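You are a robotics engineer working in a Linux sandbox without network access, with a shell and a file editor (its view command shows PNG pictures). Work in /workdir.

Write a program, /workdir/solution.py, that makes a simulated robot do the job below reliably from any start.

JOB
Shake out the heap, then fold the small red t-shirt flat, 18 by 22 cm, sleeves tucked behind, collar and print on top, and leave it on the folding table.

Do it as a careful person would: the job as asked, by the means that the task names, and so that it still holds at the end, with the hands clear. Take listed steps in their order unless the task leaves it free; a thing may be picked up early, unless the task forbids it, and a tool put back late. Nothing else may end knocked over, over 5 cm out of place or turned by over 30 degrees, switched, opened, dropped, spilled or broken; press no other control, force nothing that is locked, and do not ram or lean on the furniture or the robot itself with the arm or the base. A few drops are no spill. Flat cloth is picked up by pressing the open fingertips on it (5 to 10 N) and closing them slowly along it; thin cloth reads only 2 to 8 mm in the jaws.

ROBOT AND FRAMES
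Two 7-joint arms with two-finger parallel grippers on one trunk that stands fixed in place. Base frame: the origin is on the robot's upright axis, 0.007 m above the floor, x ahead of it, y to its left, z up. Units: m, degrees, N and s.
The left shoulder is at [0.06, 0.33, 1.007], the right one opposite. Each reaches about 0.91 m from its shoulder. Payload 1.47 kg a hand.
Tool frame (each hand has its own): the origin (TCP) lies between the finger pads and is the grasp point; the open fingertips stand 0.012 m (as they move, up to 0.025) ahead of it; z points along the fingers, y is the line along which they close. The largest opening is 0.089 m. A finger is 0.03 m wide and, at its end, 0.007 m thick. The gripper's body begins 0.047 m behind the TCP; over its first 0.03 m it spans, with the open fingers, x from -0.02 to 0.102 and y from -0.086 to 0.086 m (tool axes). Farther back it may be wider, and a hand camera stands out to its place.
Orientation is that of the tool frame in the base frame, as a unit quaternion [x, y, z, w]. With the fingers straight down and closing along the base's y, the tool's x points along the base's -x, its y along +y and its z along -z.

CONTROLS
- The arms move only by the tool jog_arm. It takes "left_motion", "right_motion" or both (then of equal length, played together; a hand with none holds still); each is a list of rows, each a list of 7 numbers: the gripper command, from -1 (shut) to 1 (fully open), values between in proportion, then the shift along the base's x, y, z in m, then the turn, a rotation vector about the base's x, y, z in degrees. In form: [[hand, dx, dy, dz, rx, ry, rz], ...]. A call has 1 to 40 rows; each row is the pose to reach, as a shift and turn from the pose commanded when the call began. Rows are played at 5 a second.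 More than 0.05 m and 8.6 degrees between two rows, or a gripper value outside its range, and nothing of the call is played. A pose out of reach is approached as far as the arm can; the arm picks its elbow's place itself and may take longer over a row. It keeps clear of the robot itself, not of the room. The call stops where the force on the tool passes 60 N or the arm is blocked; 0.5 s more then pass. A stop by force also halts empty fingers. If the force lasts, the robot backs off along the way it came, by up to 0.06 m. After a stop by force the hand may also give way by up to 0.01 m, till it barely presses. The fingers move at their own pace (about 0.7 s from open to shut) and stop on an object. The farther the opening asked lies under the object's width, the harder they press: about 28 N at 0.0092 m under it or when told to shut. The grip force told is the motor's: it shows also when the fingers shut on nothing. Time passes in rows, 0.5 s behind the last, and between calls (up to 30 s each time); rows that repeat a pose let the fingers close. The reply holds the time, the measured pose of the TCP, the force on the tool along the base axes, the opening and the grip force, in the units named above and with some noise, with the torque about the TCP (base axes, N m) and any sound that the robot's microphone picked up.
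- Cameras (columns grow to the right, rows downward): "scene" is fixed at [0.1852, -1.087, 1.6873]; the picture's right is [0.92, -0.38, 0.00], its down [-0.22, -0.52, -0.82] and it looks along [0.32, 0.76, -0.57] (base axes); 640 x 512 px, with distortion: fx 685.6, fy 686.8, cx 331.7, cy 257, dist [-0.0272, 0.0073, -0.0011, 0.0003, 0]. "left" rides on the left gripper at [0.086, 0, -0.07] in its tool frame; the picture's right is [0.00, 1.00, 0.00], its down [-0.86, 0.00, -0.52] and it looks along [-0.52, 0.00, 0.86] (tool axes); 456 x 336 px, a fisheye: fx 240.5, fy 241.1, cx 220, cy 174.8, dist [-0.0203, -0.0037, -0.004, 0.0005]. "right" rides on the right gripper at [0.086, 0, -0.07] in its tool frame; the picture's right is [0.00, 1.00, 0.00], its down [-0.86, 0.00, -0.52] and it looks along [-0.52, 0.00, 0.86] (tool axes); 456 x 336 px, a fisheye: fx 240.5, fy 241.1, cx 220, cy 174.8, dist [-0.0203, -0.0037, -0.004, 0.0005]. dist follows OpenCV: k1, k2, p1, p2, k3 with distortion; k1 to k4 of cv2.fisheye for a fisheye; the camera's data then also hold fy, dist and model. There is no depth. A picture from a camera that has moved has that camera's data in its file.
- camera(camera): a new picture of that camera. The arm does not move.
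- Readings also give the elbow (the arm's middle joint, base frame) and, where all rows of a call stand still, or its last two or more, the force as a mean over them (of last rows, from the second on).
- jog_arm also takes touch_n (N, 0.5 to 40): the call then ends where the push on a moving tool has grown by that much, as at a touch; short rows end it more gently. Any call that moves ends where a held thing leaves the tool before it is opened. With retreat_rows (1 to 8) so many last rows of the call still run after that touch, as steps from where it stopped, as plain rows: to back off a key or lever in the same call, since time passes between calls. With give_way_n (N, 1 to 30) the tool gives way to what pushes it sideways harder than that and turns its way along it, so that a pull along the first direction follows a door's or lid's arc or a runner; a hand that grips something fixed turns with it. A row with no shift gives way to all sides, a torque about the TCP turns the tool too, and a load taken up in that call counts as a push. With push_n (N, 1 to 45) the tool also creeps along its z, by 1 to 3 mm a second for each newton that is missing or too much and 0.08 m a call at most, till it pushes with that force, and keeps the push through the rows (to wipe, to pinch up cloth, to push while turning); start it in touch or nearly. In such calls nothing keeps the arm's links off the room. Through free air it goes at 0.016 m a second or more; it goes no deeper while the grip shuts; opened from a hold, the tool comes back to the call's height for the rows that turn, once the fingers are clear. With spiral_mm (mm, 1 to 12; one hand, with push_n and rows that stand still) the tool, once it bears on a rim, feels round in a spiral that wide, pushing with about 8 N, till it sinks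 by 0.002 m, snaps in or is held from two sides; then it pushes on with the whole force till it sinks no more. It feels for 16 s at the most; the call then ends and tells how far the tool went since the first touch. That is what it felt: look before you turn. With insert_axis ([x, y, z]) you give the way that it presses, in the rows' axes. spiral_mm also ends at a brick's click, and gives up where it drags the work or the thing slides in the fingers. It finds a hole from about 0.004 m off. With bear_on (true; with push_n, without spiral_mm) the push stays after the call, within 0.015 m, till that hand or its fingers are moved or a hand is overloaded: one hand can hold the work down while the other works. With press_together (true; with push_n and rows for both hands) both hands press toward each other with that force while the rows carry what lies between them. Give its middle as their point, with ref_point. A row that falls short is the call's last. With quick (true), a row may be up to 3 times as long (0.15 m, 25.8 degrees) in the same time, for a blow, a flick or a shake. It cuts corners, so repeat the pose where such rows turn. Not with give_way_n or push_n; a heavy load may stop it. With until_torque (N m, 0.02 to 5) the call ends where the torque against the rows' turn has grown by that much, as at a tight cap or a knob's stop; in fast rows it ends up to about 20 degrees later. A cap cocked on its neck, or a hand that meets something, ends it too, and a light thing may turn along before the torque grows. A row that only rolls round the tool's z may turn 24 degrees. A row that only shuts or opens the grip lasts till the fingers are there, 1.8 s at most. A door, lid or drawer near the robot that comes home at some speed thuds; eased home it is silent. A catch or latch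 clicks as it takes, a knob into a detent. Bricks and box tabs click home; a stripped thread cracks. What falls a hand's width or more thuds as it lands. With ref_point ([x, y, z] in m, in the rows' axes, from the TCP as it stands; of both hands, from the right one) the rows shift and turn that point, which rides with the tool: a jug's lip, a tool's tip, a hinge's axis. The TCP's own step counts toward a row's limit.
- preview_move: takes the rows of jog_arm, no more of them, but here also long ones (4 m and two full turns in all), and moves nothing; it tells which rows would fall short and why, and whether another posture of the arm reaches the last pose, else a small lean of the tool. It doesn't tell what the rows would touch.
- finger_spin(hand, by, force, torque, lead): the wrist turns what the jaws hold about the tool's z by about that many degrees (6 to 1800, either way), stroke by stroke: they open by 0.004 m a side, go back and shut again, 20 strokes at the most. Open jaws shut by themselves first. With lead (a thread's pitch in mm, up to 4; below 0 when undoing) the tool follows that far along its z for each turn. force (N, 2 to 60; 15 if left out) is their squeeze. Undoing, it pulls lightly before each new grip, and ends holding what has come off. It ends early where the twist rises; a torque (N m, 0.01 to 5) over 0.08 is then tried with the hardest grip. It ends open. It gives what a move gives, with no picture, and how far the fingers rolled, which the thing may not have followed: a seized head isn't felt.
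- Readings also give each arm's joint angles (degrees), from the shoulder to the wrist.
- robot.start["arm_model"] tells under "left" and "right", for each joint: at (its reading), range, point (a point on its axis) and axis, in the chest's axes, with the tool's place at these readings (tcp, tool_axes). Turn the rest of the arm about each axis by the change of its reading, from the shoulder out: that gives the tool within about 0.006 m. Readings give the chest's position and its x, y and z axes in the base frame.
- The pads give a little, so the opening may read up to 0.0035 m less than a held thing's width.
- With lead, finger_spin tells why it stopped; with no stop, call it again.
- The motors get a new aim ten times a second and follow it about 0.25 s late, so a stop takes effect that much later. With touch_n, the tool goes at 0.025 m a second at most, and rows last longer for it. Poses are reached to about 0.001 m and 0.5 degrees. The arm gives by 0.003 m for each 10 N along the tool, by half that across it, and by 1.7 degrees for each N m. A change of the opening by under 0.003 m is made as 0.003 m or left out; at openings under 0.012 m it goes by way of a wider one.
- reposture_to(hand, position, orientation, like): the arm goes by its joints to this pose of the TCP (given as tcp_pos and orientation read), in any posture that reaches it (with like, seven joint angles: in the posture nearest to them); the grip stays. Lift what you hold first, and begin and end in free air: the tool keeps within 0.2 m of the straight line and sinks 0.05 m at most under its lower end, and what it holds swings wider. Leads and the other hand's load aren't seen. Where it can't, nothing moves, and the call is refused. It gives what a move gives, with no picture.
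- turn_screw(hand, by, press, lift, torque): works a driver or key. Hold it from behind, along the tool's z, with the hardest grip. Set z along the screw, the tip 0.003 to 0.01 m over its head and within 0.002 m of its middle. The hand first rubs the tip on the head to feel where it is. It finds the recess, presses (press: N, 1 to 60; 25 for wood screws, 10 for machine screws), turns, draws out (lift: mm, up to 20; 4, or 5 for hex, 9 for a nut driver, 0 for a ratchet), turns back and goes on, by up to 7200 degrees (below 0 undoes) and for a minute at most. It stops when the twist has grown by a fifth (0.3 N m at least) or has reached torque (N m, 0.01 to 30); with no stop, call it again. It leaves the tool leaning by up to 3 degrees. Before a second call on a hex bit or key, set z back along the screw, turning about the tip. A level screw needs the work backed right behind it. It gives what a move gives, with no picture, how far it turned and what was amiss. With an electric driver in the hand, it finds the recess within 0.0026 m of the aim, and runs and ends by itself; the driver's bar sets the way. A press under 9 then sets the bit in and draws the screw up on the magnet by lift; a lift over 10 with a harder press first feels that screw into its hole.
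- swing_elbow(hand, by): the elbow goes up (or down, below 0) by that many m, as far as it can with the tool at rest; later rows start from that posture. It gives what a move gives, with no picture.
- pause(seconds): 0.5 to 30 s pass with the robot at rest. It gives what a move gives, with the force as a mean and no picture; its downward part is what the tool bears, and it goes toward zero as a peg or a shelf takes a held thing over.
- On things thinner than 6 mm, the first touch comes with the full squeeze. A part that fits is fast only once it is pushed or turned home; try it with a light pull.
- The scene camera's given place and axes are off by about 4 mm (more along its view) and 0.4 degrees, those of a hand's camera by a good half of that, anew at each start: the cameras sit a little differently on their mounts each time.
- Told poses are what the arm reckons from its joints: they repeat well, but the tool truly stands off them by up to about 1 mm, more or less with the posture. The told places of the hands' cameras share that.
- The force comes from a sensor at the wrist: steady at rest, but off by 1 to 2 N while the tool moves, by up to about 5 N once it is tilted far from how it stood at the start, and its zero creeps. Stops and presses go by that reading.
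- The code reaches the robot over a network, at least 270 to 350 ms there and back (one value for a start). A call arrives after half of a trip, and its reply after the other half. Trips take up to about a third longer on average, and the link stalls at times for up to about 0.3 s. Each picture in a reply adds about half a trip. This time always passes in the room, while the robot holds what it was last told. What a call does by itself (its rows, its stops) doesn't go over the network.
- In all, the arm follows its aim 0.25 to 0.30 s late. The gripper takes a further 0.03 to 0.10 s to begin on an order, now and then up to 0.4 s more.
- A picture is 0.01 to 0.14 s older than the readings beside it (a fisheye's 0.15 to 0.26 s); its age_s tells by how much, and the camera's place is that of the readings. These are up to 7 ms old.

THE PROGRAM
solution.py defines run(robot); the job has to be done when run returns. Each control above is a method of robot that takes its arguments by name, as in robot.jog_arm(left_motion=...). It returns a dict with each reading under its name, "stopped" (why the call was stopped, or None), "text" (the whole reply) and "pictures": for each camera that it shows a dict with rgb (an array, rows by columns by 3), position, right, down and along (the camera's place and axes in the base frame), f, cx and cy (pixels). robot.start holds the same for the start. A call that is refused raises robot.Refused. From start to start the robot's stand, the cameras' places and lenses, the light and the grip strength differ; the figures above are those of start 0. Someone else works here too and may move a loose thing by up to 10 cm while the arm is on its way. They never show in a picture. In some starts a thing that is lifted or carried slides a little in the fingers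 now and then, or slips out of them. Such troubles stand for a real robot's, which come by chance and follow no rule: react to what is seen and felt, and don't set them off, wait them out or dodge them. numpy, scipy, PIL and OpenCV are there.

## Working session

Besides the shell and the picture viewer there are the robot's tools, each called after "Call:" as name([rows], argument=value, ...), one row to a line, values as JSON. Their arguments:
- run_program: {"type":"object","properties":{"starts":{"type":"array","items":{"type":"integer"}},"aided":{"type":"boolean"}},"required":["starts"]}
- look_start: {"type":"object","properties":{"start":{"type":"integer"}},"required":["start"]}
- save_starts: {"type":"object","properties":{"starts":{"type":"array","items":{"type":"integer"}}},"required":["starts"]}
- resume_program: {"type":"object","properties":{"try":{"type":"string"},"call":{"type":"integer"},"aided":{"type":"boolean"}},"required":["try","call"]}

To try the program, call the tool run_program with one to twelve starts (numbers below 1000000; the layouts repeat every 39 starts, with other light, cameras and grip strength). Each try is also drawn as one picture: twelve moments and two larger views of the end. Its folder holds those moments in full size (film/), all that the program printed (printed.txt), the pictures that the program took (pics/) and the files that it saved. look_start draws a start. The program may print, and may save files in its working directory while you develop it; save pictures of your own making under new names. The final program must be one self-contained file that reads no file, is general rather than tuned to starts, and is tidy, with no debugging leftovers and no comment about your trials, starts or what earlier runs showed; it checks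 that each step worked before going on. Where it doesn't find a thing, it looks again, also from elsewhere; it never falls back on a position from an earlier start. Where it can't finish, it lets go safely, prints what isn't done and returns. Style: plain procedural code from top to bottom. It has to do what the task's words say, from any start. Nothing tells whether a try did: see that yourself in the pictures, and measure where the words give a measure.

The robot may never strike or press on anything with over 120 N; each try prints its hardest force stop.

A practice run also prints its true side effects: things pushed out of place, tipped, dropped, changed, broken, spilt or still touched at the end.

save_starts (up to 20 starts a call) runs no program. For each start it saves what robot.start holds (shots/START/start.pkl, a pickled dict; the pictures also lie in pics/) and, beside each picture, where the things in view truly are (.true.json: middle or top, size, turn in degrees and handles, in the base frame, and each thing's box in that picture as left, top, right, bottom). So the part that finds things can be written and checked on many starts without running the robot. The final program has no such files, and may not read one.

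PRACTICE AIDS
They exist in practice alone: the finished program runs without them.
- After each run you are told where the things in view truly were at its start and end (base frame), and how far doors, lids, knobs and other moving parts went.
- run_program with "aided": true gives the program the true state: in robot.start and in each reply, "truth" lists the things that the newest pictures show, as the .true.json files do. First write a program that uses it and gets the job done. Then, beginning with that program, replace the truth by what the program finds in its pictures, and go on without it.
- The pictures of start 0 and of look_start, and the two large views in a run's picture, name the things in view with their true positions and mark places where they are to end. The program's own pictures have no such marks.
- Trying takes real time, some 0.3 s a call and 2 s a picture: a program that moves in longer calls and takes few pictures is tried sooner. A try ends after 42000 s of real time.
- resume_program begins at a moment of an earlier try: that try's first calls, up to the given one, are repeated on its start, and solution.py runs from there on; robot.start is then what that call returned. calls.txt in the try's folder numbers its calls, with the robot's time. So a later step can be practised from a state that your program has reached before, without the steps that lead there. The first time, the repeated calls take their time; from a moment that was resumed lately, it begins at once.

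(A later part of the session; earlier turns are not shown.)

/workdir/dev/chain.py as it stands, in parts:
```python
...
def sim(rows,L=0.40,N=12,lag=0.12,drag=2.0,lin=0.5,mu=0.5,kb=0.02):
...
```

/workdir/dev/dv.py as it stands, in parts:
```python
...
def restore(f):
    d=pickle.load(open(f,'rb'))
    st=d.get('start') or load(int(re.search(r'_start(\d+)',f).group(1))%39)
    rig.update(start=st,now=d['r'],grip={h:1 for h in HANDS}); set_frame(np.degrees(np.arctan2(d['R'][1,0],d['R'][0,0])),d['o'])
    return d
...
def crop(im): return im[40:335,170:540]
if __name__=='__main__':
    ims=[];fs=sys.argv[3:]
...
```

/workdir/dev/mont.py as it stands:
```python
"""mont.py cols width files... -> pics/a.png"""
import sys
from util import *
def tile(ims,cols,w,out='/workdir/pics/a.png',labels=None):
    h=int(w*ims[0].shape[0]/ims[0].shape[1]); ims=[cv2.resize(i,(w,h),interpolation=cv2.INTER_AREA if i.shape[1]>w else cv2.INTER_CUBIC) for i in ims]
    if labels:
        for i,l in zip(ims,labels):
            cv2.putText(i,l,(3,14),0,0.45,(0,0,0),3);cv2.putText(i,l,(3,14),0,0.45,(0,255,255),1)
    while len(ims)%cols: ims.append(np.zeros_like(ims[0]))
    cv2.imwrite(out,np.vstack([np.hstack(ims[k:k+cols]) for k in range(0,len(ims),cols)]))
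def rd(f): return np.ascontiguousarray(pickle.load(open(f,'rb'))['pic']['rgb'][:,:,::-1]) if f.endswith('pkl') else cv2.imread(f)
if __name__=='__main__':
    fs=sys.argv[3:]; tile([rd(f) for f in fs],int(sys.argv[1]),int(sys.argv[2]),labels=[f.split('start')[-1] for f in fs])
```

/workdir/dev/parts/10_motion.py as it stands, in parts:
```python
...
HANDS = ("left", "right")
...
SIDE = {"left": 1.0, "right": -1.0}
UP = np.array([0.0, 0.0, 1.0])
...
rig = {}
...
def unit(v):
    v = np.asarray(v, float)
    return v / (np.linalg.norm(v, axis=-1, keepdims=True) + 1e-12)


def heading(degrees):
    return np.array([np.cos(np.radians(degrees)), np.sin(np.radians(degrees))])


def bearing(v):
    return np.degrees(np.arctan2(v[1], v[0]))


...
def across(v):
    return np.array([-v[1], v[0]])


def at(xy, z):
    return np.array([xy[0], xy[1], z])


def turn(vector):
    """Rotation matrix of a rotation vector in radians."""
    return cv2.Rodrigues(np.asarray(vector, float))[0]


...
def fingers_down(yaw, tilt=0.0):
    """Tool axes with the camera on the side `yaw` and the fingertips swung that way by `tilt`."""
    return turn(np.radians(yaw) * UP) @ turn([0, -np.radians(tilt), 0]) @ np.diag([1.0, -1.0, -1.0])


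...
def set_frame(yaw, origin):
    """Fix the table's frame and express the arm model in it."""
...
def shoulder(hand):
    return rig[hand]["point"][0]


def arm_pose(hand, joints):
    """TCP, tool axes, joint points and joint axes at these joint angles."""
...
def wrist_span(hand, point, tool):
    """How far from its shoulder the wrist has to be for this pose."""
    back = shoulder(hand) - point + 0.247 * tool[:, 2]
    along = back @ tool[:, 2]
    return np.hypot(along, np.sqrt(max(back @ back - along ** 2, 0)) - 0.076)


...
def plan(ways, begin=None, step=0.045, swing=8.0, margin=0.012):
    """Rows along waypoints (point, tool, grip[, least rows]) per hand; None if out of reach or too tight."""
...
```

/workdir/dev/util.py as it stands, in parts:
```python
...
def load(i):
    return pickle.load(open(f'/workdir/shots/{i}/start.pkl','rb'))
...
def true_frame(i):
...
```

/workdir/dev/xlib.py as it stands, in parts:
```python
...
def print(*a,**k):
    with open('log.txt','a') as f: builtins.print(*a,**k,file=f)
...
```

View /workdir/pics/a.png

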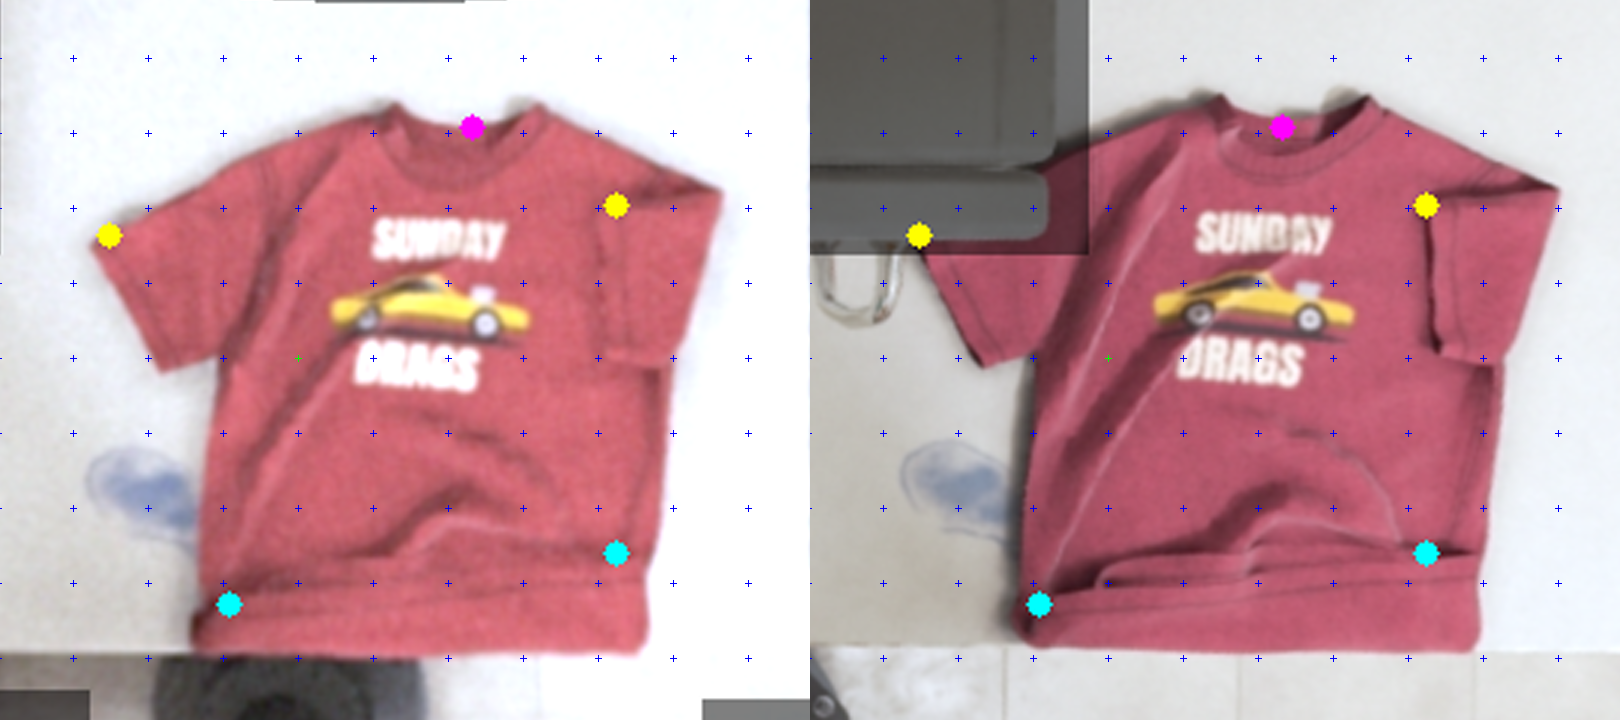

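```bash
cd /workdir/dev && cat > t7.py <<'E'
from dv import *
np.set_printoptions(precision=2,suppress=True,linewidth=170)
d=restore('../runs/007_start1/s003_right.pkl')
def seq(*a): return {h:[k[h] for k in a] for h in a[0]}
def pose2(x,z,ys):
    return {h:(np.array([x,ys[h],z]),fingers_down(-35 if h=='left' else 0,np.interp(x,[-0.25,0.1],[0,30])),None) for h in HANDS}
ys={'left':0.04,'right':-0.228}
V=[([.12,.13,0,-.07,0,.12,.14,.13,.13,.09,0],[.46,.45,.44,.44,.46,.43,.47,.41,.27,.14,.04]),
       ([.14,.14,.02,-.08,-.04,.10,.14,.14,.10,0],[.48,.48,.48,.48,.48,.46,.35,.21,.09,.04]),
       ([.22,.13,.02,-.06,.07,.21,.26,.20,.18,.10,0],[.44,.44,.44,.45,.45,.44,.46,.38,.26,.14,.04]),
       ([-.06,-.06,.08,.22,.28,.22,.13,0.05,0],[.46,.46,.46,.46,.38,.25,.14,.06,.04])]
print(rig['left']['range'])
import time
for X,Z in V:
    t=time.time();a=plan(seq(pose2(-0.05,0.25,ys),pose2(X[0]-0.17,Z[0],ys)),step=0.09,swing=20,margin=0.003)
    b=plan(seq(*[pose2(x-0.17,z,ys) for x,z in zip(X[1:],Z[1:])]),a[-1],step=0.148,swing=25,margin=0.003); print('t',time.time()-t,len(a+b))
    for h in HANDS:
        J=np.abs(np.diff([r[h]['joints'] for r in a[-1:]+b],axis=0)); print(h,J.max(1).round(),J.argmax(1))
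from chain import sim
for L in (0.36,0.39):
 for lag in (0.06,0.12,0.18):
  for drag,lin in((0.3,0.2),(1,0.3),(2,0.5),(4,0.5),(0.3,1.5)):
    o=[]
    for X,Z in V:
        R=np.stack([X,np.array(Z)-0.02],1)[None]; Y=sim(R,L=L,lag=lag,drag=drag,lin=lin)[0]; o+=[Y[-1,0],Y[:,0].max()]
    print(L,lag,drag,lin,np.array(o))
E
python3 t7.py; grep -n "" ../runs/010_start1/calls.txt | sed -n 26,46p
```

```text
[[-175.  175.]
 [-116.  118.]
 [-175.  175.]
 [  -3.  181.]
 [-175.  175.]
 [ -95.  178.]
 [-175.  175.]]
t 0.023792266845703125 16
left [ 2. 24.  8. 12. 17.  5.  6. 10. 28. 17.] [1 5 5 5 5 5 5 3 3 3]
right [ 4. 18.  9. 11. 20. 21. 27. 32. 23. 19.] [5 1 5 3 5 3 3 3 3 3]
t 0.02162957191467285 15
left [ 0. 20. 12.  5. 18.  7. 20. 20. 14.] [0 5 5 5 5 1 3 3 3]
right [ 0. 18. 12.  5. 21. 31. 26. 18. 15.] [0 5 5 5 5 3 3 3 3]
t 0.024074077606201172 16
left [20. 18. 12. 17. 28. 18. 25.  8. 33. 19.] [5 5 5 5 5 5 5 5 3 3]
right [14. 14. 12. 16. 19. 11. 25. 28. 25. 20.] [1 1 5 5 1 5 3 3 3 3]
t 0.022287845611572266 16
left [ 0. 22. 29.  8. 11. 12. 32. 16.  6.] [0 5 5 1 5 5 3 3 3]
right [ 0. 16. 19. 16. 22. 16. 25. 16.  7.] [0 5 5 5 3 3 3 3 3]
0.36 0.06 0.3 0.2 [0.32 0.32 0.18 0.27 0.34 0.34 0.36 0.36]
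0.36 0.06 1 0.3 [0.32 0.32 0.11 0.2  0.35 0.35 0.3  0.33]
0.36 0.06 2 0.5 [0.31 0.31 0.05 0.2  0.36 0.36 0.24 0.3 ]
0.36 0.06 4 0.5 [ 0.29  0.29 -0.    0.15  0.36  0.36  0.18  0.27]
0.36 0.06 0.3 1.5 [0.32 0.32 0.06 0.18 0.36 0.36 0.24 0.3 ]
0.36 0.12 0.3 0.2 [0.3  0.3  0.17 0.26 0.32 0.32 0.36 0.36]
0.36 0.12 1 0.3 [0.31 0.31 0.11 0.23 0.34 0.34 0.3  0.33]
0.36 0.12 2 0.5 [0.29 0.29 0.06 0.21 0.36 0.36 0.24 0.3 ]
0.36 0.12 4 0.5 [ 0.26  0.26 -0.    0.15  0.36  0.36  0.18  0.27]
0.36 0.12 0.3 1.5 [0.3  0.3  0.06 0.21 0.35 0.35 0.24 0.3 ]
0.36 0.18 0.3 0.2 [0.28 0.28 0.12 0.24 0.3  0.3  0.36 0.36]
0.36 0.18 1 0.3 [0.28 0.28 0.1  0.22 0.33 0.33 0.3  0.33]
0.36 0.18 2 0.5 [0.27 0.27 0.06 0.21 0.35 0.35 0.24 0.3 ]
0.36 0.18 4 0.5 [0.26 0.26 0.02 0.17 0.34 0.34 0.18 0.27]
0.36 0.18 0.3 1.5 [0.28 0.28 0.06 0.21 0.34 0.34 0.24 0.3 ]
0.39 0.06 0.3 0.2 [0.37 0.37 0.06 0.19 0.39 0.39 0.26 0.32]
0.39 0.06 1 0.3 [0.36 0.36 0.01 0.14 0.39 0.39 0.25 0.32]
0.39 0.06 2 0.5 [ 0.34  0.34 -0.    0.19  0.39  0.39  0.19  0.29]
0.39 0.06 4 0.5 [ 0.29  0.29 -0.02  0.17  0.38  0.38  0.13  0.26]
0.39 0.06 0.3 1.5 [ 0.35  0.35 -0.    0.16  0.39  0.39  0.19  0.29]
0.39 0.12 0.3 0.2 [0.35 0.35 0.06 0.23 0.36 0.36 0.26 0.32]
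0.39 0.12 1 0.3 [ 0.34  0.34 -0.    0.19  0.38  0.38  0.19  0.29]
0.39 0.12 2 0.5 [ 0.32  0.32 -0.    0.19  0.39  0.39  0.19  0.29]
0.39 0.12 4 0.5 [ 0.25  0.25 -0.01  0.18  0.32  0.36  0.13  0.26]
0.39 0.12 0.3 1.5 [ 0.33  0.33 -0.    0.19  0.39  0.39  0.19  0.29]
0.39 0.18 0.3 0.2 [0.33 0.33 0.07 0.23 0.35 0.35 0.26 0.33]
0.39 0.18 1 0.3 [0.32 0.32 0.05 0.21 0.37 0.37 0.2  0.29]
0.39 0.18 2 0.5 [0.29 0.29 0.   0.2  0.38 0.38 0.2  0.3 ]
0.39 0.18 4 0.5 [ 0.22  0.26 -0.01  0.18  0.31  0.34  0.13  0.26]
0.39 0.18 0.3 1.5 [0.3  0.3  0.   0.2  0.38 0.38 0.2  0.3 ]
26:26 56.4 s camera
27:27 58.3 s jog_arm
28:28 61.2 s jog_arm
29:29 64.3 s jog_arm
30:30 64.7 s camera
31:31 67.7 s jog_arm
32:32 70.5 s jog_arm
33:33 70.9 s camera
34:34 73.4 s jog_arm
35:35 76.6 s jog_arm
36:36 76.9 s camera
37:37 79.3 s jog_arm
38:38 82.2 s jog_arm
39:39 82.5 s camera
40:40 85.6 s jog_arm
41:41 88.9 s jog_arm
42:42 89.3 s camera
43:43 92.4 s jog_arm
44:44 94.1 s jog_arm
45:45 96.2 s jog_arm
46:46 96.6 s camera
```

```bash
cd /workdir/dev && cat > chain3.py <<'E'
import numpy as np,sys
def sim(rows,L,lag,drag,N=12,lin=0.5,mu=0.5,kb=0.02):
    # complex arithmetic, batch last
    K,B=rows.shape; dt=0.005; l=(L/N).astype(np.float32)
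    X=(rows[0]-1j*l*np.arange(N+1)[:,None]).astype(np.complex64); X=X.real+np.maximum(-X.imag,0)*np.where(np.arange(B)%2,1,-1)+1j*np.maximum(X.imag,0); X=X.astype(np.complex64); V=np.zeros_like(X); h=rows[0].copy()
    kk=np.minimum(9.81*kb**3/l**4*dt,20).astype(np.float32); drag=drag.astype(np.float32)
    for t in np.arange(0,0.2*(K-1)+0.4,dt):
        k=min(int(t/0.2),K-2); s=min(t/0.2-k,1); h+=(rows[k]*(1-s)+rows[k+1]*s-h)*dt/lag
        T=np.gradient(X,axis=0);n=1j*T/(np.abs(T)+1e-9);vn=(V*n.conj()).real
        V=V-dt*(drag*np.abs(vn)*vn*n+lin*V+9.81j)
        c=(X[:-2]-2*X[1:-1]+X[2:])*kk; V[:-2]-=c;V[2:]-=c;V[1:-1]+=2*c
        Y=X+V*dt;Y[0]=h
        for it in range(7):
            for o in (0,1):
                a=Y[o:-1:2];b=Y[o+1::2];d=b-a;d*=0.5*(1-l/(np.abs(d)+1e-9));a+=d;b-=d;Y[0]=h
        pen=np.maximum(-Y.imag,0);Y.imag+=pen;Y.real-=np.clip(Y.real-X.real,-mu*pen,mu*pen)
        V=(Y-X)/dt;X=Y
    return X
def score(R,Ls):
    P=[(L,lag,dr) for L in Ls for lag,dr in((0.09,2),(0.14,3.5))]; B=len(R); P=np.repeat(np.array(P),B,0)
    rows=np.tile((R[...,0]+1j*(R[...,1]-0.02)).T,(1,len(P)//B))
    return (sim(rows,*P.T)[-1].real-P[:,0]).reshape(-1,B)
if __name__=='__main__':
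  rng=np.random.default_rng(0);np.set_printoptions(precision=2,suppress=True,linewidth=170)
  Ls=eval(sys.argv[1])
  for xmin,xmax in ((-0.08,0.12),(-0.16,0.12),(-0.05,0.2)):
    init=[xmax,xmax,0.5*(xmin+xmax),xmin,0.5*(xmin+xmax),xmax,xmax,xmax,xmax*.9,xmax*.6,0]
    K=len(init); H=max(Ls)+0.04
    m=np.stack([init,np.interp(np.arange(K),[0,6.5,K-1],[H,H,0.04])],1);sd=np.ones_like(m)*0.06
    for g in range(24):
        R=m+sd*rng.normal(size=(160,K,2));R[...,0]=R[...,0].clip(xmin,xmax);R[...,1]=R[...,1].clip(0.04,0.47)
        R[:,-1]=[0,0.04]
        for k in range(K-2,-1,-1):
            d=R[:,k]-R[:,k+1];R[:,k]=R[:,k+1]+d*np.minimum(1,0.145/(np.linalg.norm(d,axis=1,keepdims=True)+1e-9))
        S=score(R,Ls); sc=S.mean(0)+0.3*S.min(0)-0.15*(np.diff(R,2,axis=1)**2).sum((1,2))
        e=np.argsort(-sc)[:24];m=R[e].mean(0);sd=0.6*sd+0.4*R[e].std(0)+0.002
    print(Ls,xmin,xmax,S[:,e].mean(1),'\n',m.T,flush=True)
E
time (python3 chain3.py "(0.34,0.38,0.41)" > /tmp/a.txt & python3 chain3.py "(0.24,0.29,0.34)" > /tmp/b.txt; wait); cat /tmp/a.txt /tmp/b.txt
```

```text
(0.34, 0.38, 0.41) -0.08 0.12 [-0.08 -0.11 -0.08 -0.12 -0.08 -0.16] 
 [[ 0.06 -0.07 -0.07 -0.01  0.12  0.12  0.12  0.11  0.07  0.04  0.  ]
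 [ 0.44  0.43  0.44  0.43  0.37  0.47  0.41  0.26  0.15  0.09  0.04]]
(0.34, 0.38, 0.41) -0.16 0.12 [-0.09 -0.12 -0.08 -0.12 -0.08 -0.15] 
 [[-0.03 -0.14 -0.13 -0.    0.12  0.11  0.11  0.11  0.07  0.05  0.  ]
 [ 0.42  0.43  0.44  0.41  0.37  0.47  0.39  0.25  0.15  0.1   0.04]]
(0.34, 0.38, 0.41) -0.05 0.2 [-0.01 -0.04 -0.   -0.05 -0.01 -0.08] 
 [[ 0.09 -0.04 -0.04  0.07  0.2   0.19  0.19  0.19  0.13  0.06  0.  ]
 [ 0.4   0.42  0.44  0.4   0.37  0.47  0.39  0.25  0.15  0.09  0.04]]
(0.24, 0.29, 0.34) -0.08 0.12 [-0.03 -0.05 -0.01 -0.04 -0.01 -0.07] 
 [[ 0.09  0.04 -0.07 -0.08  0.    0.12  0.12  0.11  0.11  0.07  0.  ]
 [ 0.4   0.38  0.37  0.42  0.36  0.29  0.41  0.27  0.13  0.09  0.04]]
(0.24, 0.29, 0.34) -0.16 0.12 [-0.04 -0.06 -0.02 -0.05 -0.01 -0.07] 
 [[ 0.05 -0.02 -0.13 -0.11  0.    0.12  0.11  0.11  0.1   0.06  0.  ]
 [ 0.32  0.29  0.33  0.42  0.36  0.3   0.4   0.26  0.13  0.08  0.04]]
(0.24, 0.29, 0.34) -0.05 0.2 [-0.01 -0.01 -0.   -0.   -0.   -0.02] 
 [[ 0.15  0.05 -0.03 -0.01  0.1   0.2   0.19  0.17  0.14  0.08  0.  ]
 [ 0.36  0.37  0.37  0.4   0.36  0.37  0.39  0.25  0.12  0.09  0.04]]
real	0m20.094s
user	0m39.621s
sys	0m0.302s
```

```bash
cd /workdir/dev && cat > chain4.py <<'E'
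from chain3 import *
rng=np.random.default_rng(0);np.set_printoptions(precision=2,suppress=True,linewidth=170)
Ls=eval(sys.argv[1])
for xmin,xmax in ((-0.08,0.12),(-0.05,0.17)):
  for a in ([0,.5,1,1,.5,0,.4,1,1,1],[0,.4,1,1,.6,0,0,.4,1,1,1],[1,.5,0,0,.4,1,1,1],[0,0,.4,1,1,1]):
    init=[xmin+k*(xmax-xmin) for k in a]+[xmax,xmax*.8,xmax*.5,0]
    K=len(init); H=max(Ls)+0.04
    m=np.stack([init,[H]*(K-7)+[H-.07,H+.02,H-.06,.26,.14,.08,.04]],1);sd=np.ones_like(m)*0.035
    for g in range(40):
        R=m+sd*rng.normal(size=(160,K,2));R[...,0]=R[...,0].clip(xmin,xmax);R[...,1]=R[...,1].clip(0.04,0.47)
        R[:,-1]=[0,0.04]
        for k in range(K-2,-1,-1):
            d=R[:,k]-R[:,k+1];R[:,k]=R[:,k+1]+d*np.minimum(1,0.145/(np.linalg.norm(d,axis=1,keepdims=True)+1e-9))
        S=score(R,Ls); sc=S.mean(0)+0.3*S.min(0)-0.05*(np.diff(R,2,axis=1)**2).sum((1,2))
        e=np.argsort(-sc)[:24];m=R[e].mean(0);sd=0.6*sd+0.4*R[e].std(0)+0.002
    print(Ls,xmin,xmax,S[:,e].mean(1),'\n',m.T,flush=True)
E
time (python3 chain4.py "(0.34,0.38,0.41)" > /tmp/a.txt & python3 chain4.py "(0.26,0.33,0.40)" > /tmp/b.txt; wait); cat /tmp/a.txt /tmp/b.txt
```

```text
(0.34, 0.38, 0.41) -0.08 0.12 [-0.03 -0.07 -0.02 -0.1  -0.04 -0.22] 
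 [[-0.02  0.1   0.11  0.02 -0.07 -0.07  0.01  0.12  0.11  0.11  0.12  0.08  0.06  0.  ]
 [ 0.43  0.43  0.45  0.44  0.37  0.46  0.4   0.33  0.47  0.33  0.19  0.11  0.09  0.04]]
(0.34, 0.38, 0.41) -0.08 0.12 [-0.03 -0.07 -0.02 -0.09 -0.03 -0.22] 
 [[-0.04 -0.02  0.09  0.11  0.02 -0.07 -0.07  0.01  0.12  0.12  0.12  0.11  0.08  0.04  0.  ]
 [ 0.32  0.36  0.38  0.45  0.42  0.35  0.47  0.4   0.32  0.46  0.33  0.19  0.11  0.11  0.04]]
(0.34, 0.38, 0.41) -0.08 0.12 [-0.09 -0.12 -0.08 -0.12 -0.08 -0.15] 
 [[ 0.06 -0.07 -0.07  0.    0.12  0.11  0.11  0.11  0.08  0.05  0.03  0.  ]
 [ 0.44  0.43  0.45  0.43  0.35  0.47  0.4   0.26  0.16  0.1   0.09  0.04]]
(0.34, 0.38, 0.41) -0.08 0.12 [-0.07 -0.1  -0.06 -0.1  -0.06 -0.17] 
 [[-0.07 -0.    0.12  0.1   0.11  0.11  0.08  0.03  0.07  0.  ]
 [ 0.22  0.33  0.34  0.46  0.36  0.22  0.14  0.12  0.11  0.04]]
(0.34, 0.38, 0.41) -0.05 0.17 [-0.04 -0.06 -0.02 -0.07 -0.03 -0.1 ] 
 [[ 0.04  0.15  0.13  0.01 -0.04  0.04  0.17  0.17  0.16  0.16  0.14  0.07  0.05  0.  ]
 [ 0.44  0.43  0.45  0.44  0.41  0.41  0.36  0.47  0.41  0.27  0.16  0.15  0.09  0.04]]
(0.34, 0.38, 0.41) -0.05 0.17 [-0.04 -0.06 -0.03 -0.06 -0.02 -0.09] 
 [[ 0.02  0.1   0.15  0.05 -0.03 -0.04  0.07  0.17  0.16  0.15  0.15  0.12  0.08  0.05  0.  ]
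 [ 0.39  0.39  0.43  0.44  0.39  0.46  0.43  0.35  0.47  0.39  0.25  0.14  0.13  0.1   0.04]]
(0.34, 0.38, 0.41) -0.05 0.17 [-0.04 -0.06 -0.03 -0.07 -0.03 -0.11] 
 [[ 0.08 -0.04 -0.05  0.06  0.17  0.16  0.16  0.16  0.13  0.1   0.05  0.  ]
 [ 0.41  0.43  0.45  0.43  0.35  0.47  0.4   0.26  0.15  0.14  0.13  0.04]]
(0.34, 0.38, 0.41) -0.05 0.17 [-0.01 -0.03 -0.01 -0.04 -0.   -0.12] 
 [[-0.03  0.05  0.16  0.16  0.15  0.15  0.09  0.09  0.05  0.  ]
 [ 0.23  0.34  0.32  0.46  0.34  0.2   0.14  0.08  0.1   0.04]]
(0.26, 0.33, 0.4) -0.08 0.12 [-0.05 -0.07 -0.02 -0.06 -0.03 -0.22] 
 [[-0.01  0.1   0.11  0.03 -0.07 -0.07  0.01  0.12  0.11  0.11  0.12  0.08  0.05  0.  ]
 [ 0.41  0.43  0.45  0.43  0.36  0.46  0.4   0.32  0.45  0.31  0.17  0.11  0.09  0.04]]
(0.26, 0.33, 0.4) -0.08 0.12 [-0.05 -0.07 -0.02 -0.06 -0.02 -0.21] 
 [[-0.05 -0.01  0.09  0.11  0.03 -0.07 -0.08  0.01  0.12  0.12  0.12  0.11  0.08  0.04  0.  ]
 [ 0.35  0.38  0.38  0.45  0.41  0.34  0.46  0.39  0.31  0.45  0.31  0.17  0.1   0.11  0.04]]
(0.26, 0.33, 0.4) -0.08 0.12 [-0.05 -0.08 -0.03 -0.07 -0.04 -0.22] 
 [[ 0.11  0.03 -0.07 -0.08  0.01  0.12  0.11  0.11  0.11  0.07  0.04  0.  ]
 [ 0.42  0.37  0.37  0.46  0.4   0.32  0.45  0.31  0.17  0.11  0.09  0.04]]
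(0.26, 0.33, 0.4) -0.08 0.12 [-0.07 -0.1  -0.05 -0.09 -0.07 -0.22] 
 [[-0.07  0.01  0.12  0.11  0.11  0.1   0.07  0.04  0.07  0.  ]
 [ 0.28  0.39  0.34  0.46  0.32  0.18  0.12  0.11  0.11  0.04]]
(0.26, 0.33, 0.4) -0.05 0.17 [-0.01 -0.03 -0.   -0.01 -0.   -0.16] 
 [[ 0.01  0.12  0.15  0.05 -0.04 -0.04  0.07  0.17  0.17  0.16  0.16  0.09  0.08  0.  ]
 [ 0.41  0.42  0.42  0.43  0.37  0.46  0.41  0.32  0.45  0.31  0.17  0.14  0.1   0.04]]
(0.26, 0.33, 0.4) -0.05 0.17 [-0.01 -0.03 -0.   -0.01 -0.   -0.16] 
 [[-0.    0.05  0.13  0.16  0.06 -0.04 -0.04  0.05  0.17  0.16  0.16  0.16  0.1   0.07  0.  ]
 [ 0.35  0.4   0.43  0.44  0.42  0.37  0.46  0.39  0.31  0.45  0.31  0.17  0.12  0.12  0.04]]
(0.26, 0.33, 0.4) -0.05 0.17 [-0.01 -0.03 -0.   -0.02 -0.   -0.16] 
 [[ 0.15  0.05 -0.04 -0.04  0.06  0.17  0.17  0.16  0.16  0.11  0.07  0.  ]
 [ 0.4   0.37  0.4   0.46  0.4   0.32  0.45  0.31  0.17  0.13  0.1   0.04]]
(0.26, 0.33, 0.4) -0.05 0.17 [-0.03 -0.04 -0.01 -0.04 -0.03 -0.17] 
 [[-0.03  0.06  0.17  0.16  0.15  0.15  0.07  0.09  0.05  0.  ]
 [ 0.29  0.39  0.34  0.46  0.32  0.18  0.11  0.1   0.11  0.04]]
real	1m43.586s
user	3m24.379s
sys	0m1.262s
```

```bash
cd /workdir/dev && cat > t8.py <<'E'
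from dv import *
import time
np.set_printoptions(precision=2,suppress=True,linewidth=170)
def outward(hand, point): return bearing(point[:2] - shoulder(hand)[:2])
def relaxed(hand, point, yaw=None):
    tool = fingers_down(outward(hand, point) if yaw is None else yaw)
    lean = np.interp(wrist_span(hand, point, tool), [0.15, 0.3, 0.42, 0.9], [-30, 0, 0, 70])
    return turn(np.radians(lean) * unit(np.cross(point - shoulder(hand), UP))) @ tool
def seq(*a): return {h:[k[h] for k in a] for h in a[0]}
def bar(c,psi,g,z,yaws=None):
    o={}
    for h in HANDS:
        p=at(c+SIDE[h]*g/2*heading(psi+90),z); o[h]=(p,relaxed(h,p,yaws and yaws[h]),None)
    return o
def setup(i):
    R,o=true_frame(i); s=load(i); rig.update(start=s,now=s,grip={h:1 for h in HANDS}); set_frame(np.degrees(np.arctan2(R[1,0],R[0,0])),o)
    st={}
    for h in HANDS:
        q=np.array([0,-10,0,100,0,90,0.]); p,M,_,_=arm_pose(h,q); st[h]=dict(point=p,tool=M,joints=q,grip=-1)
    return st
if __name__=='__main__':
 for i in map(int,sys.argv[1:]):
  st=setup(i); print('start',i,rig['yaw'])
  for g,L,W in((0.27,0.40,0.2),(0.45,0.30,0.15)):
    st0=plan(seq(bar(np.array([-0.12,-0.06]),-rig['yaw']*0.4,g,0.43)),st)
    if not st0: print('no neutral',rig['why']); continue
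    for psi in range(-120,121,15):
      if abs(psi+rig['yaw'])>75: continue
      for sg in(1,-1):
        d=sg*heading(psi); n=across(d); C=[]
        for c in itertools.product(np.arange(-0.17,0.25,0.03),np.arange(-0.33,0.2,0.03)):
            c=np.array(c); P=np.array([c+n*g/2,c-n*g/2,c+d*L+n*.06,c+d*L-n*.06,c+d*L*.8+n*W,c+d*L*.8-n*W])
            if P[:,0].min()<-0.175 or P[:,0].max()>0.33 or P[:,1].min()<-0.34 or (P[:,1]-np.clip(-P[:,0],0,.1)).max()>0.19: continue
            for xm in (0.24,0.21,0.18,0.15,0.12,0.09):
                if all(np.linalg.norm(p-shoulder(h))<0.89 for x in(xm,xm-0.22) for h,(p,_,_) in bar(c+d*x,psi,g,0.47).items()): C.append((-xm,*c))
        for k,(xm,*c) in enumerate(sorted(C)):
            xm=-xm;c=np.array(c); X=[xm-.22,xm-.22,xm-.12,xm,xm,xm,xm*.95,xm*.7,xm*.35,0];Z=[.43,.45,.42,.36,.47,.40,.26,.15,.10,.04]
            yaws={h:outward(h,p) for h,(p,_,_) in bar(c+d*xm/2,psi,g,0).items()}
            a=plan(seq(bar(c+d*X[0],psi,g,Z[0],yaws)),st0[-1],step=0.09,swing=20)
            b=a and plan(seq(*[bar(c+d*x,psi,g,z,yaws) for x,z in zip(X[1:],Z[1:])]),a[-1],step=0.149,swing=25.5)
            if b:
                J=max(np.abs(np.diff([r[h]['joints'] for r in a[-1:]+b],axis=0)).max() for h in HANDS)
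                print(f' g{g} psi{psi} sg{sg} travel {xm} c{c} rows{len(b)} J{J:.0f} try{k}/{len(C)}');break
E
(python3 t8.py 0 3 > /tmp/a.txt & python3 t8.py 7 2 > /tmp/b.txt; wait); cat /tmp/a.txt /tmp/b.txt
```

```text
start 0 -0.7716760288551896
 g0.27 psi-30 sg1 travel 0.18 c[-0.08 -0.  ] rows9 J26 try1/23
 g0.27 psi-15 sg1 travel 0.24 c[-0.14 -0.06] rows9 J25 try0/83
 g0.27 psi0 sg1 travel 0.24 c[-0.17 -0.12] rows9 J20 try0/94
 g0.27 psi15 sg1 travel 0.24 c[-0.14 -0.18] rows9 J18 try0/72
 g0.27 psi30 sg1 travel 0.21 c[-0.08 -0.21] rows9 J17 try6/36
 g0.27 psi45 sg1 travel 0.18 c[-0.05 -0.24] rows9 J14 try6/18
 g0.45 psi-15 sg1 travel 0.21 c[-0.11 -0.12] rows9 J26 try3/76
 g0.45 psi0 sg1 travel 0.21 c[-0.17 -0.09] rows9 J20 try24/167
 g0.45 psi15 sg1 travel 0.21 c[-0.11 -0.12] rows9 J18 try12/108
 g0.45 psi30 sg1 travel 0.12 c[-0.05 -0.12] rows9 J17 try18/42
start 3 52.0
 g0.27 psi-30 sg1 travel 0.12 c[-0.08 -0.  ] rows9 J24 try0/6
 g0.27 psi-15 sg1 travel 0.12 c[-0.14 -0.06] rows9 J25 try0/15
 g0.27 psi0 sg1 travel 0.12 c[-0.17 -0.12] rows9 J27 try0/12
 g0.45 psi-15 sg1 travel 0.09 c[-0.11 -0.12] rows9 J26 try2/8
 g0.45 psi0 sg1 travel 0.12 c[-0.17 -0.03] rows9 J27 try0/11
start 7 -39.0
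 g0.27 psi-15 sg1 travel 0.09 c[-0.14  0.06] rows9 J28 try0/1
 g0.27 psi0 sg1 travel 0.12 c[-0.17 -0.06] rows9 J28 try0/8
 g0.27 psi15 sg1 travel 0.12 c[-0.14 -0.12] rows9 J23 try0/6
 g0.45 psi0 sg1 travel 0.15 c[-0.17 -0.06] rows9 J25 try0/27
 g0.45 psi15 sg1 travel 0.15 c[-0.11 -0.12] rows9 J22 try0/22
start 2 -49.00000000000001
 g0.27 psi0 sg1 travel 0.09 c[-0.17 -0.06] rows9 J27 try0/2
 g0.27 psi15 sg1 travel 0.09 c[-0.14 -0.15] rows9 J24 try0/3
 g0.27 psi60 sg1 travel 0.12 c[-0.05 -0.24] rows9 J14 try2/7
 g0.45 psi0 sg1 travel 0.09 c[-0.17 -0.09] rows9 J27 try0/2
 g0.45 psi15 sg1 travel 0.09 c[-0.11 -0.12] rows9 J26 try0/3
```

```bash
cd /workdir/dev && sed -i 's/((0.27,0.40,0.2),(0.45,0.30,0.15))/((0.27,0.40,0.14),(0.34,0.44,0.14))/; s/        for k,(xm,\*c) in enumerate(sorted(C)):/        why=[]\n        for k,(xm,*c) in enumerate(sorted(C)):/; s/^            if b:/            if not b: why.append(rig["why"][:-1]+(a is None,))\n            else:/; s/try{k}\/{len(C)}/try{k}\/{len(C)} {dict(__import__("collections").Counter(why))}/' t8.py && (python3 t8.py 3 5 > /tmp/a.txt & python3 t8.py 7 2 > /tmp/b.txt; wait); cat /tmp/a.txt /tmp/b.txt
```

```text
start 3 52.0
 g0.27 psi-90 sg1 travel 0.24 c[-0.02  0.09] rows9 J12 try0/45 {}
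 g0.27 psi-90 sg-1 travel 0.24 c[-0.02 -0.33] rows9 J16 try0/98 {}
 g0.27 psi-45 sg1 travel 0.09 c[-0.05 -0.  ] rows9 J19 try4/12 {('left', 'room', False): 4}
 g0.27 psi-30 sg1 travel 0.12 c[-0.08 -0.03] rows9 J24 try0/8 {}
 g0.27 psi-15 sg1 travel 0.12 c[-0.14 -0.12] rows9 J26 try0/27 {}
 g0.27 psi0 sg1 travel 0.12 c[-0.17 -0.12] rows9 J27 try0/20 {}
 g0.34 psi0 sg1 travel 0.12 c[-0.17 -0.09] rows9 J27 try0/17 {}
start 5 40.37884884496417
 g0.27 psi-90 sg1 travel 0.24 c[-0.02  0.09] rows9 J13 try0/78 {}
 g0.27 psi-90 sg-1 travel 0.24 c[-0.02 -0.33] rows9 J23 try0/35 {}
 g0.27 psi-45 sg1 travel 0.12 c[-0.05 -0.  ] rows9 J19 try16/32 {('left', 'room', False): 16}
 g0.27 psi-30 sg1 travel 0.15 c[-0.08 -0.03] rows9 J22 try2/22 {('left', 'room', False): 2}
 g0.27 psi-15 sg1 travel 0.18 c[-0.14 -0.09] rows9 J26 try0/76 {}
 g0.27 psi0 sg1 travel 0.15 c[-0.17 -0.18] rows9 J25 try0/48 {}
 g0.27 psi15 sg1 travel 0.09 c[-0.14 -0.18] rows9 J23 try0/6 {}
 g0.34 psi0 sg1 travel 0.15 c[-0.17 -0.15] rows9 J25 try0/42 {}
start 7 -39.0
 g0.27 psi-15 sg1 travel 0.09 c[-0.14  0.06] rows9 J28 try0/3 {}
 g0.27 psi0 sg1 travel 0.15 c[-0.17  0.03] rows9 J29 try0/17 {}
 g0.27 psi15 sg1 travel 0.15 c[-0.14 -0.03] rows9 J21 try0/15 {}
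 g0.27 psi30 sg1 travel 0.09 c[-0.08 -0.12] rows9 J16 try0/1 {}
 g0.27 psi45 sg1 travel 0.09 c[-0.05 -0.15] rows9 J15 try0/1 {}
 g0.34 psi0 sg1 travel 0.15 c[-0.17 -0.03] rows9 J25 try0/26 {}
start 2 -49.00000000000001
 g0.27 psi0 sg1 travel 0.09 c[-0.17 -0.06] rows9 J27 try0/4 {}
 g0.27 psi15 sg1 travel 0.09 c[-0.14 -0.15] rows9 J24 try0/5 {}
 g0.27 psi60 sg1 travel 0.12 c[-0.05 -0.24] rows9 J14 try2/7 {('right', 'room', False): 2}
 g0.27 psi90 sg1 travel 0.24 c[-0.02 -0.24] rows9 J15 try0/3 {}
 g0.27 psi90 sg-1 travel 0.24 c[-0.02  0.09] rows9 J18 try0/58 {}
 g0.34 psi0 sg1 travel 0.09 c[-0.17 -0.12] rows9 J27 try0/5 {}
```

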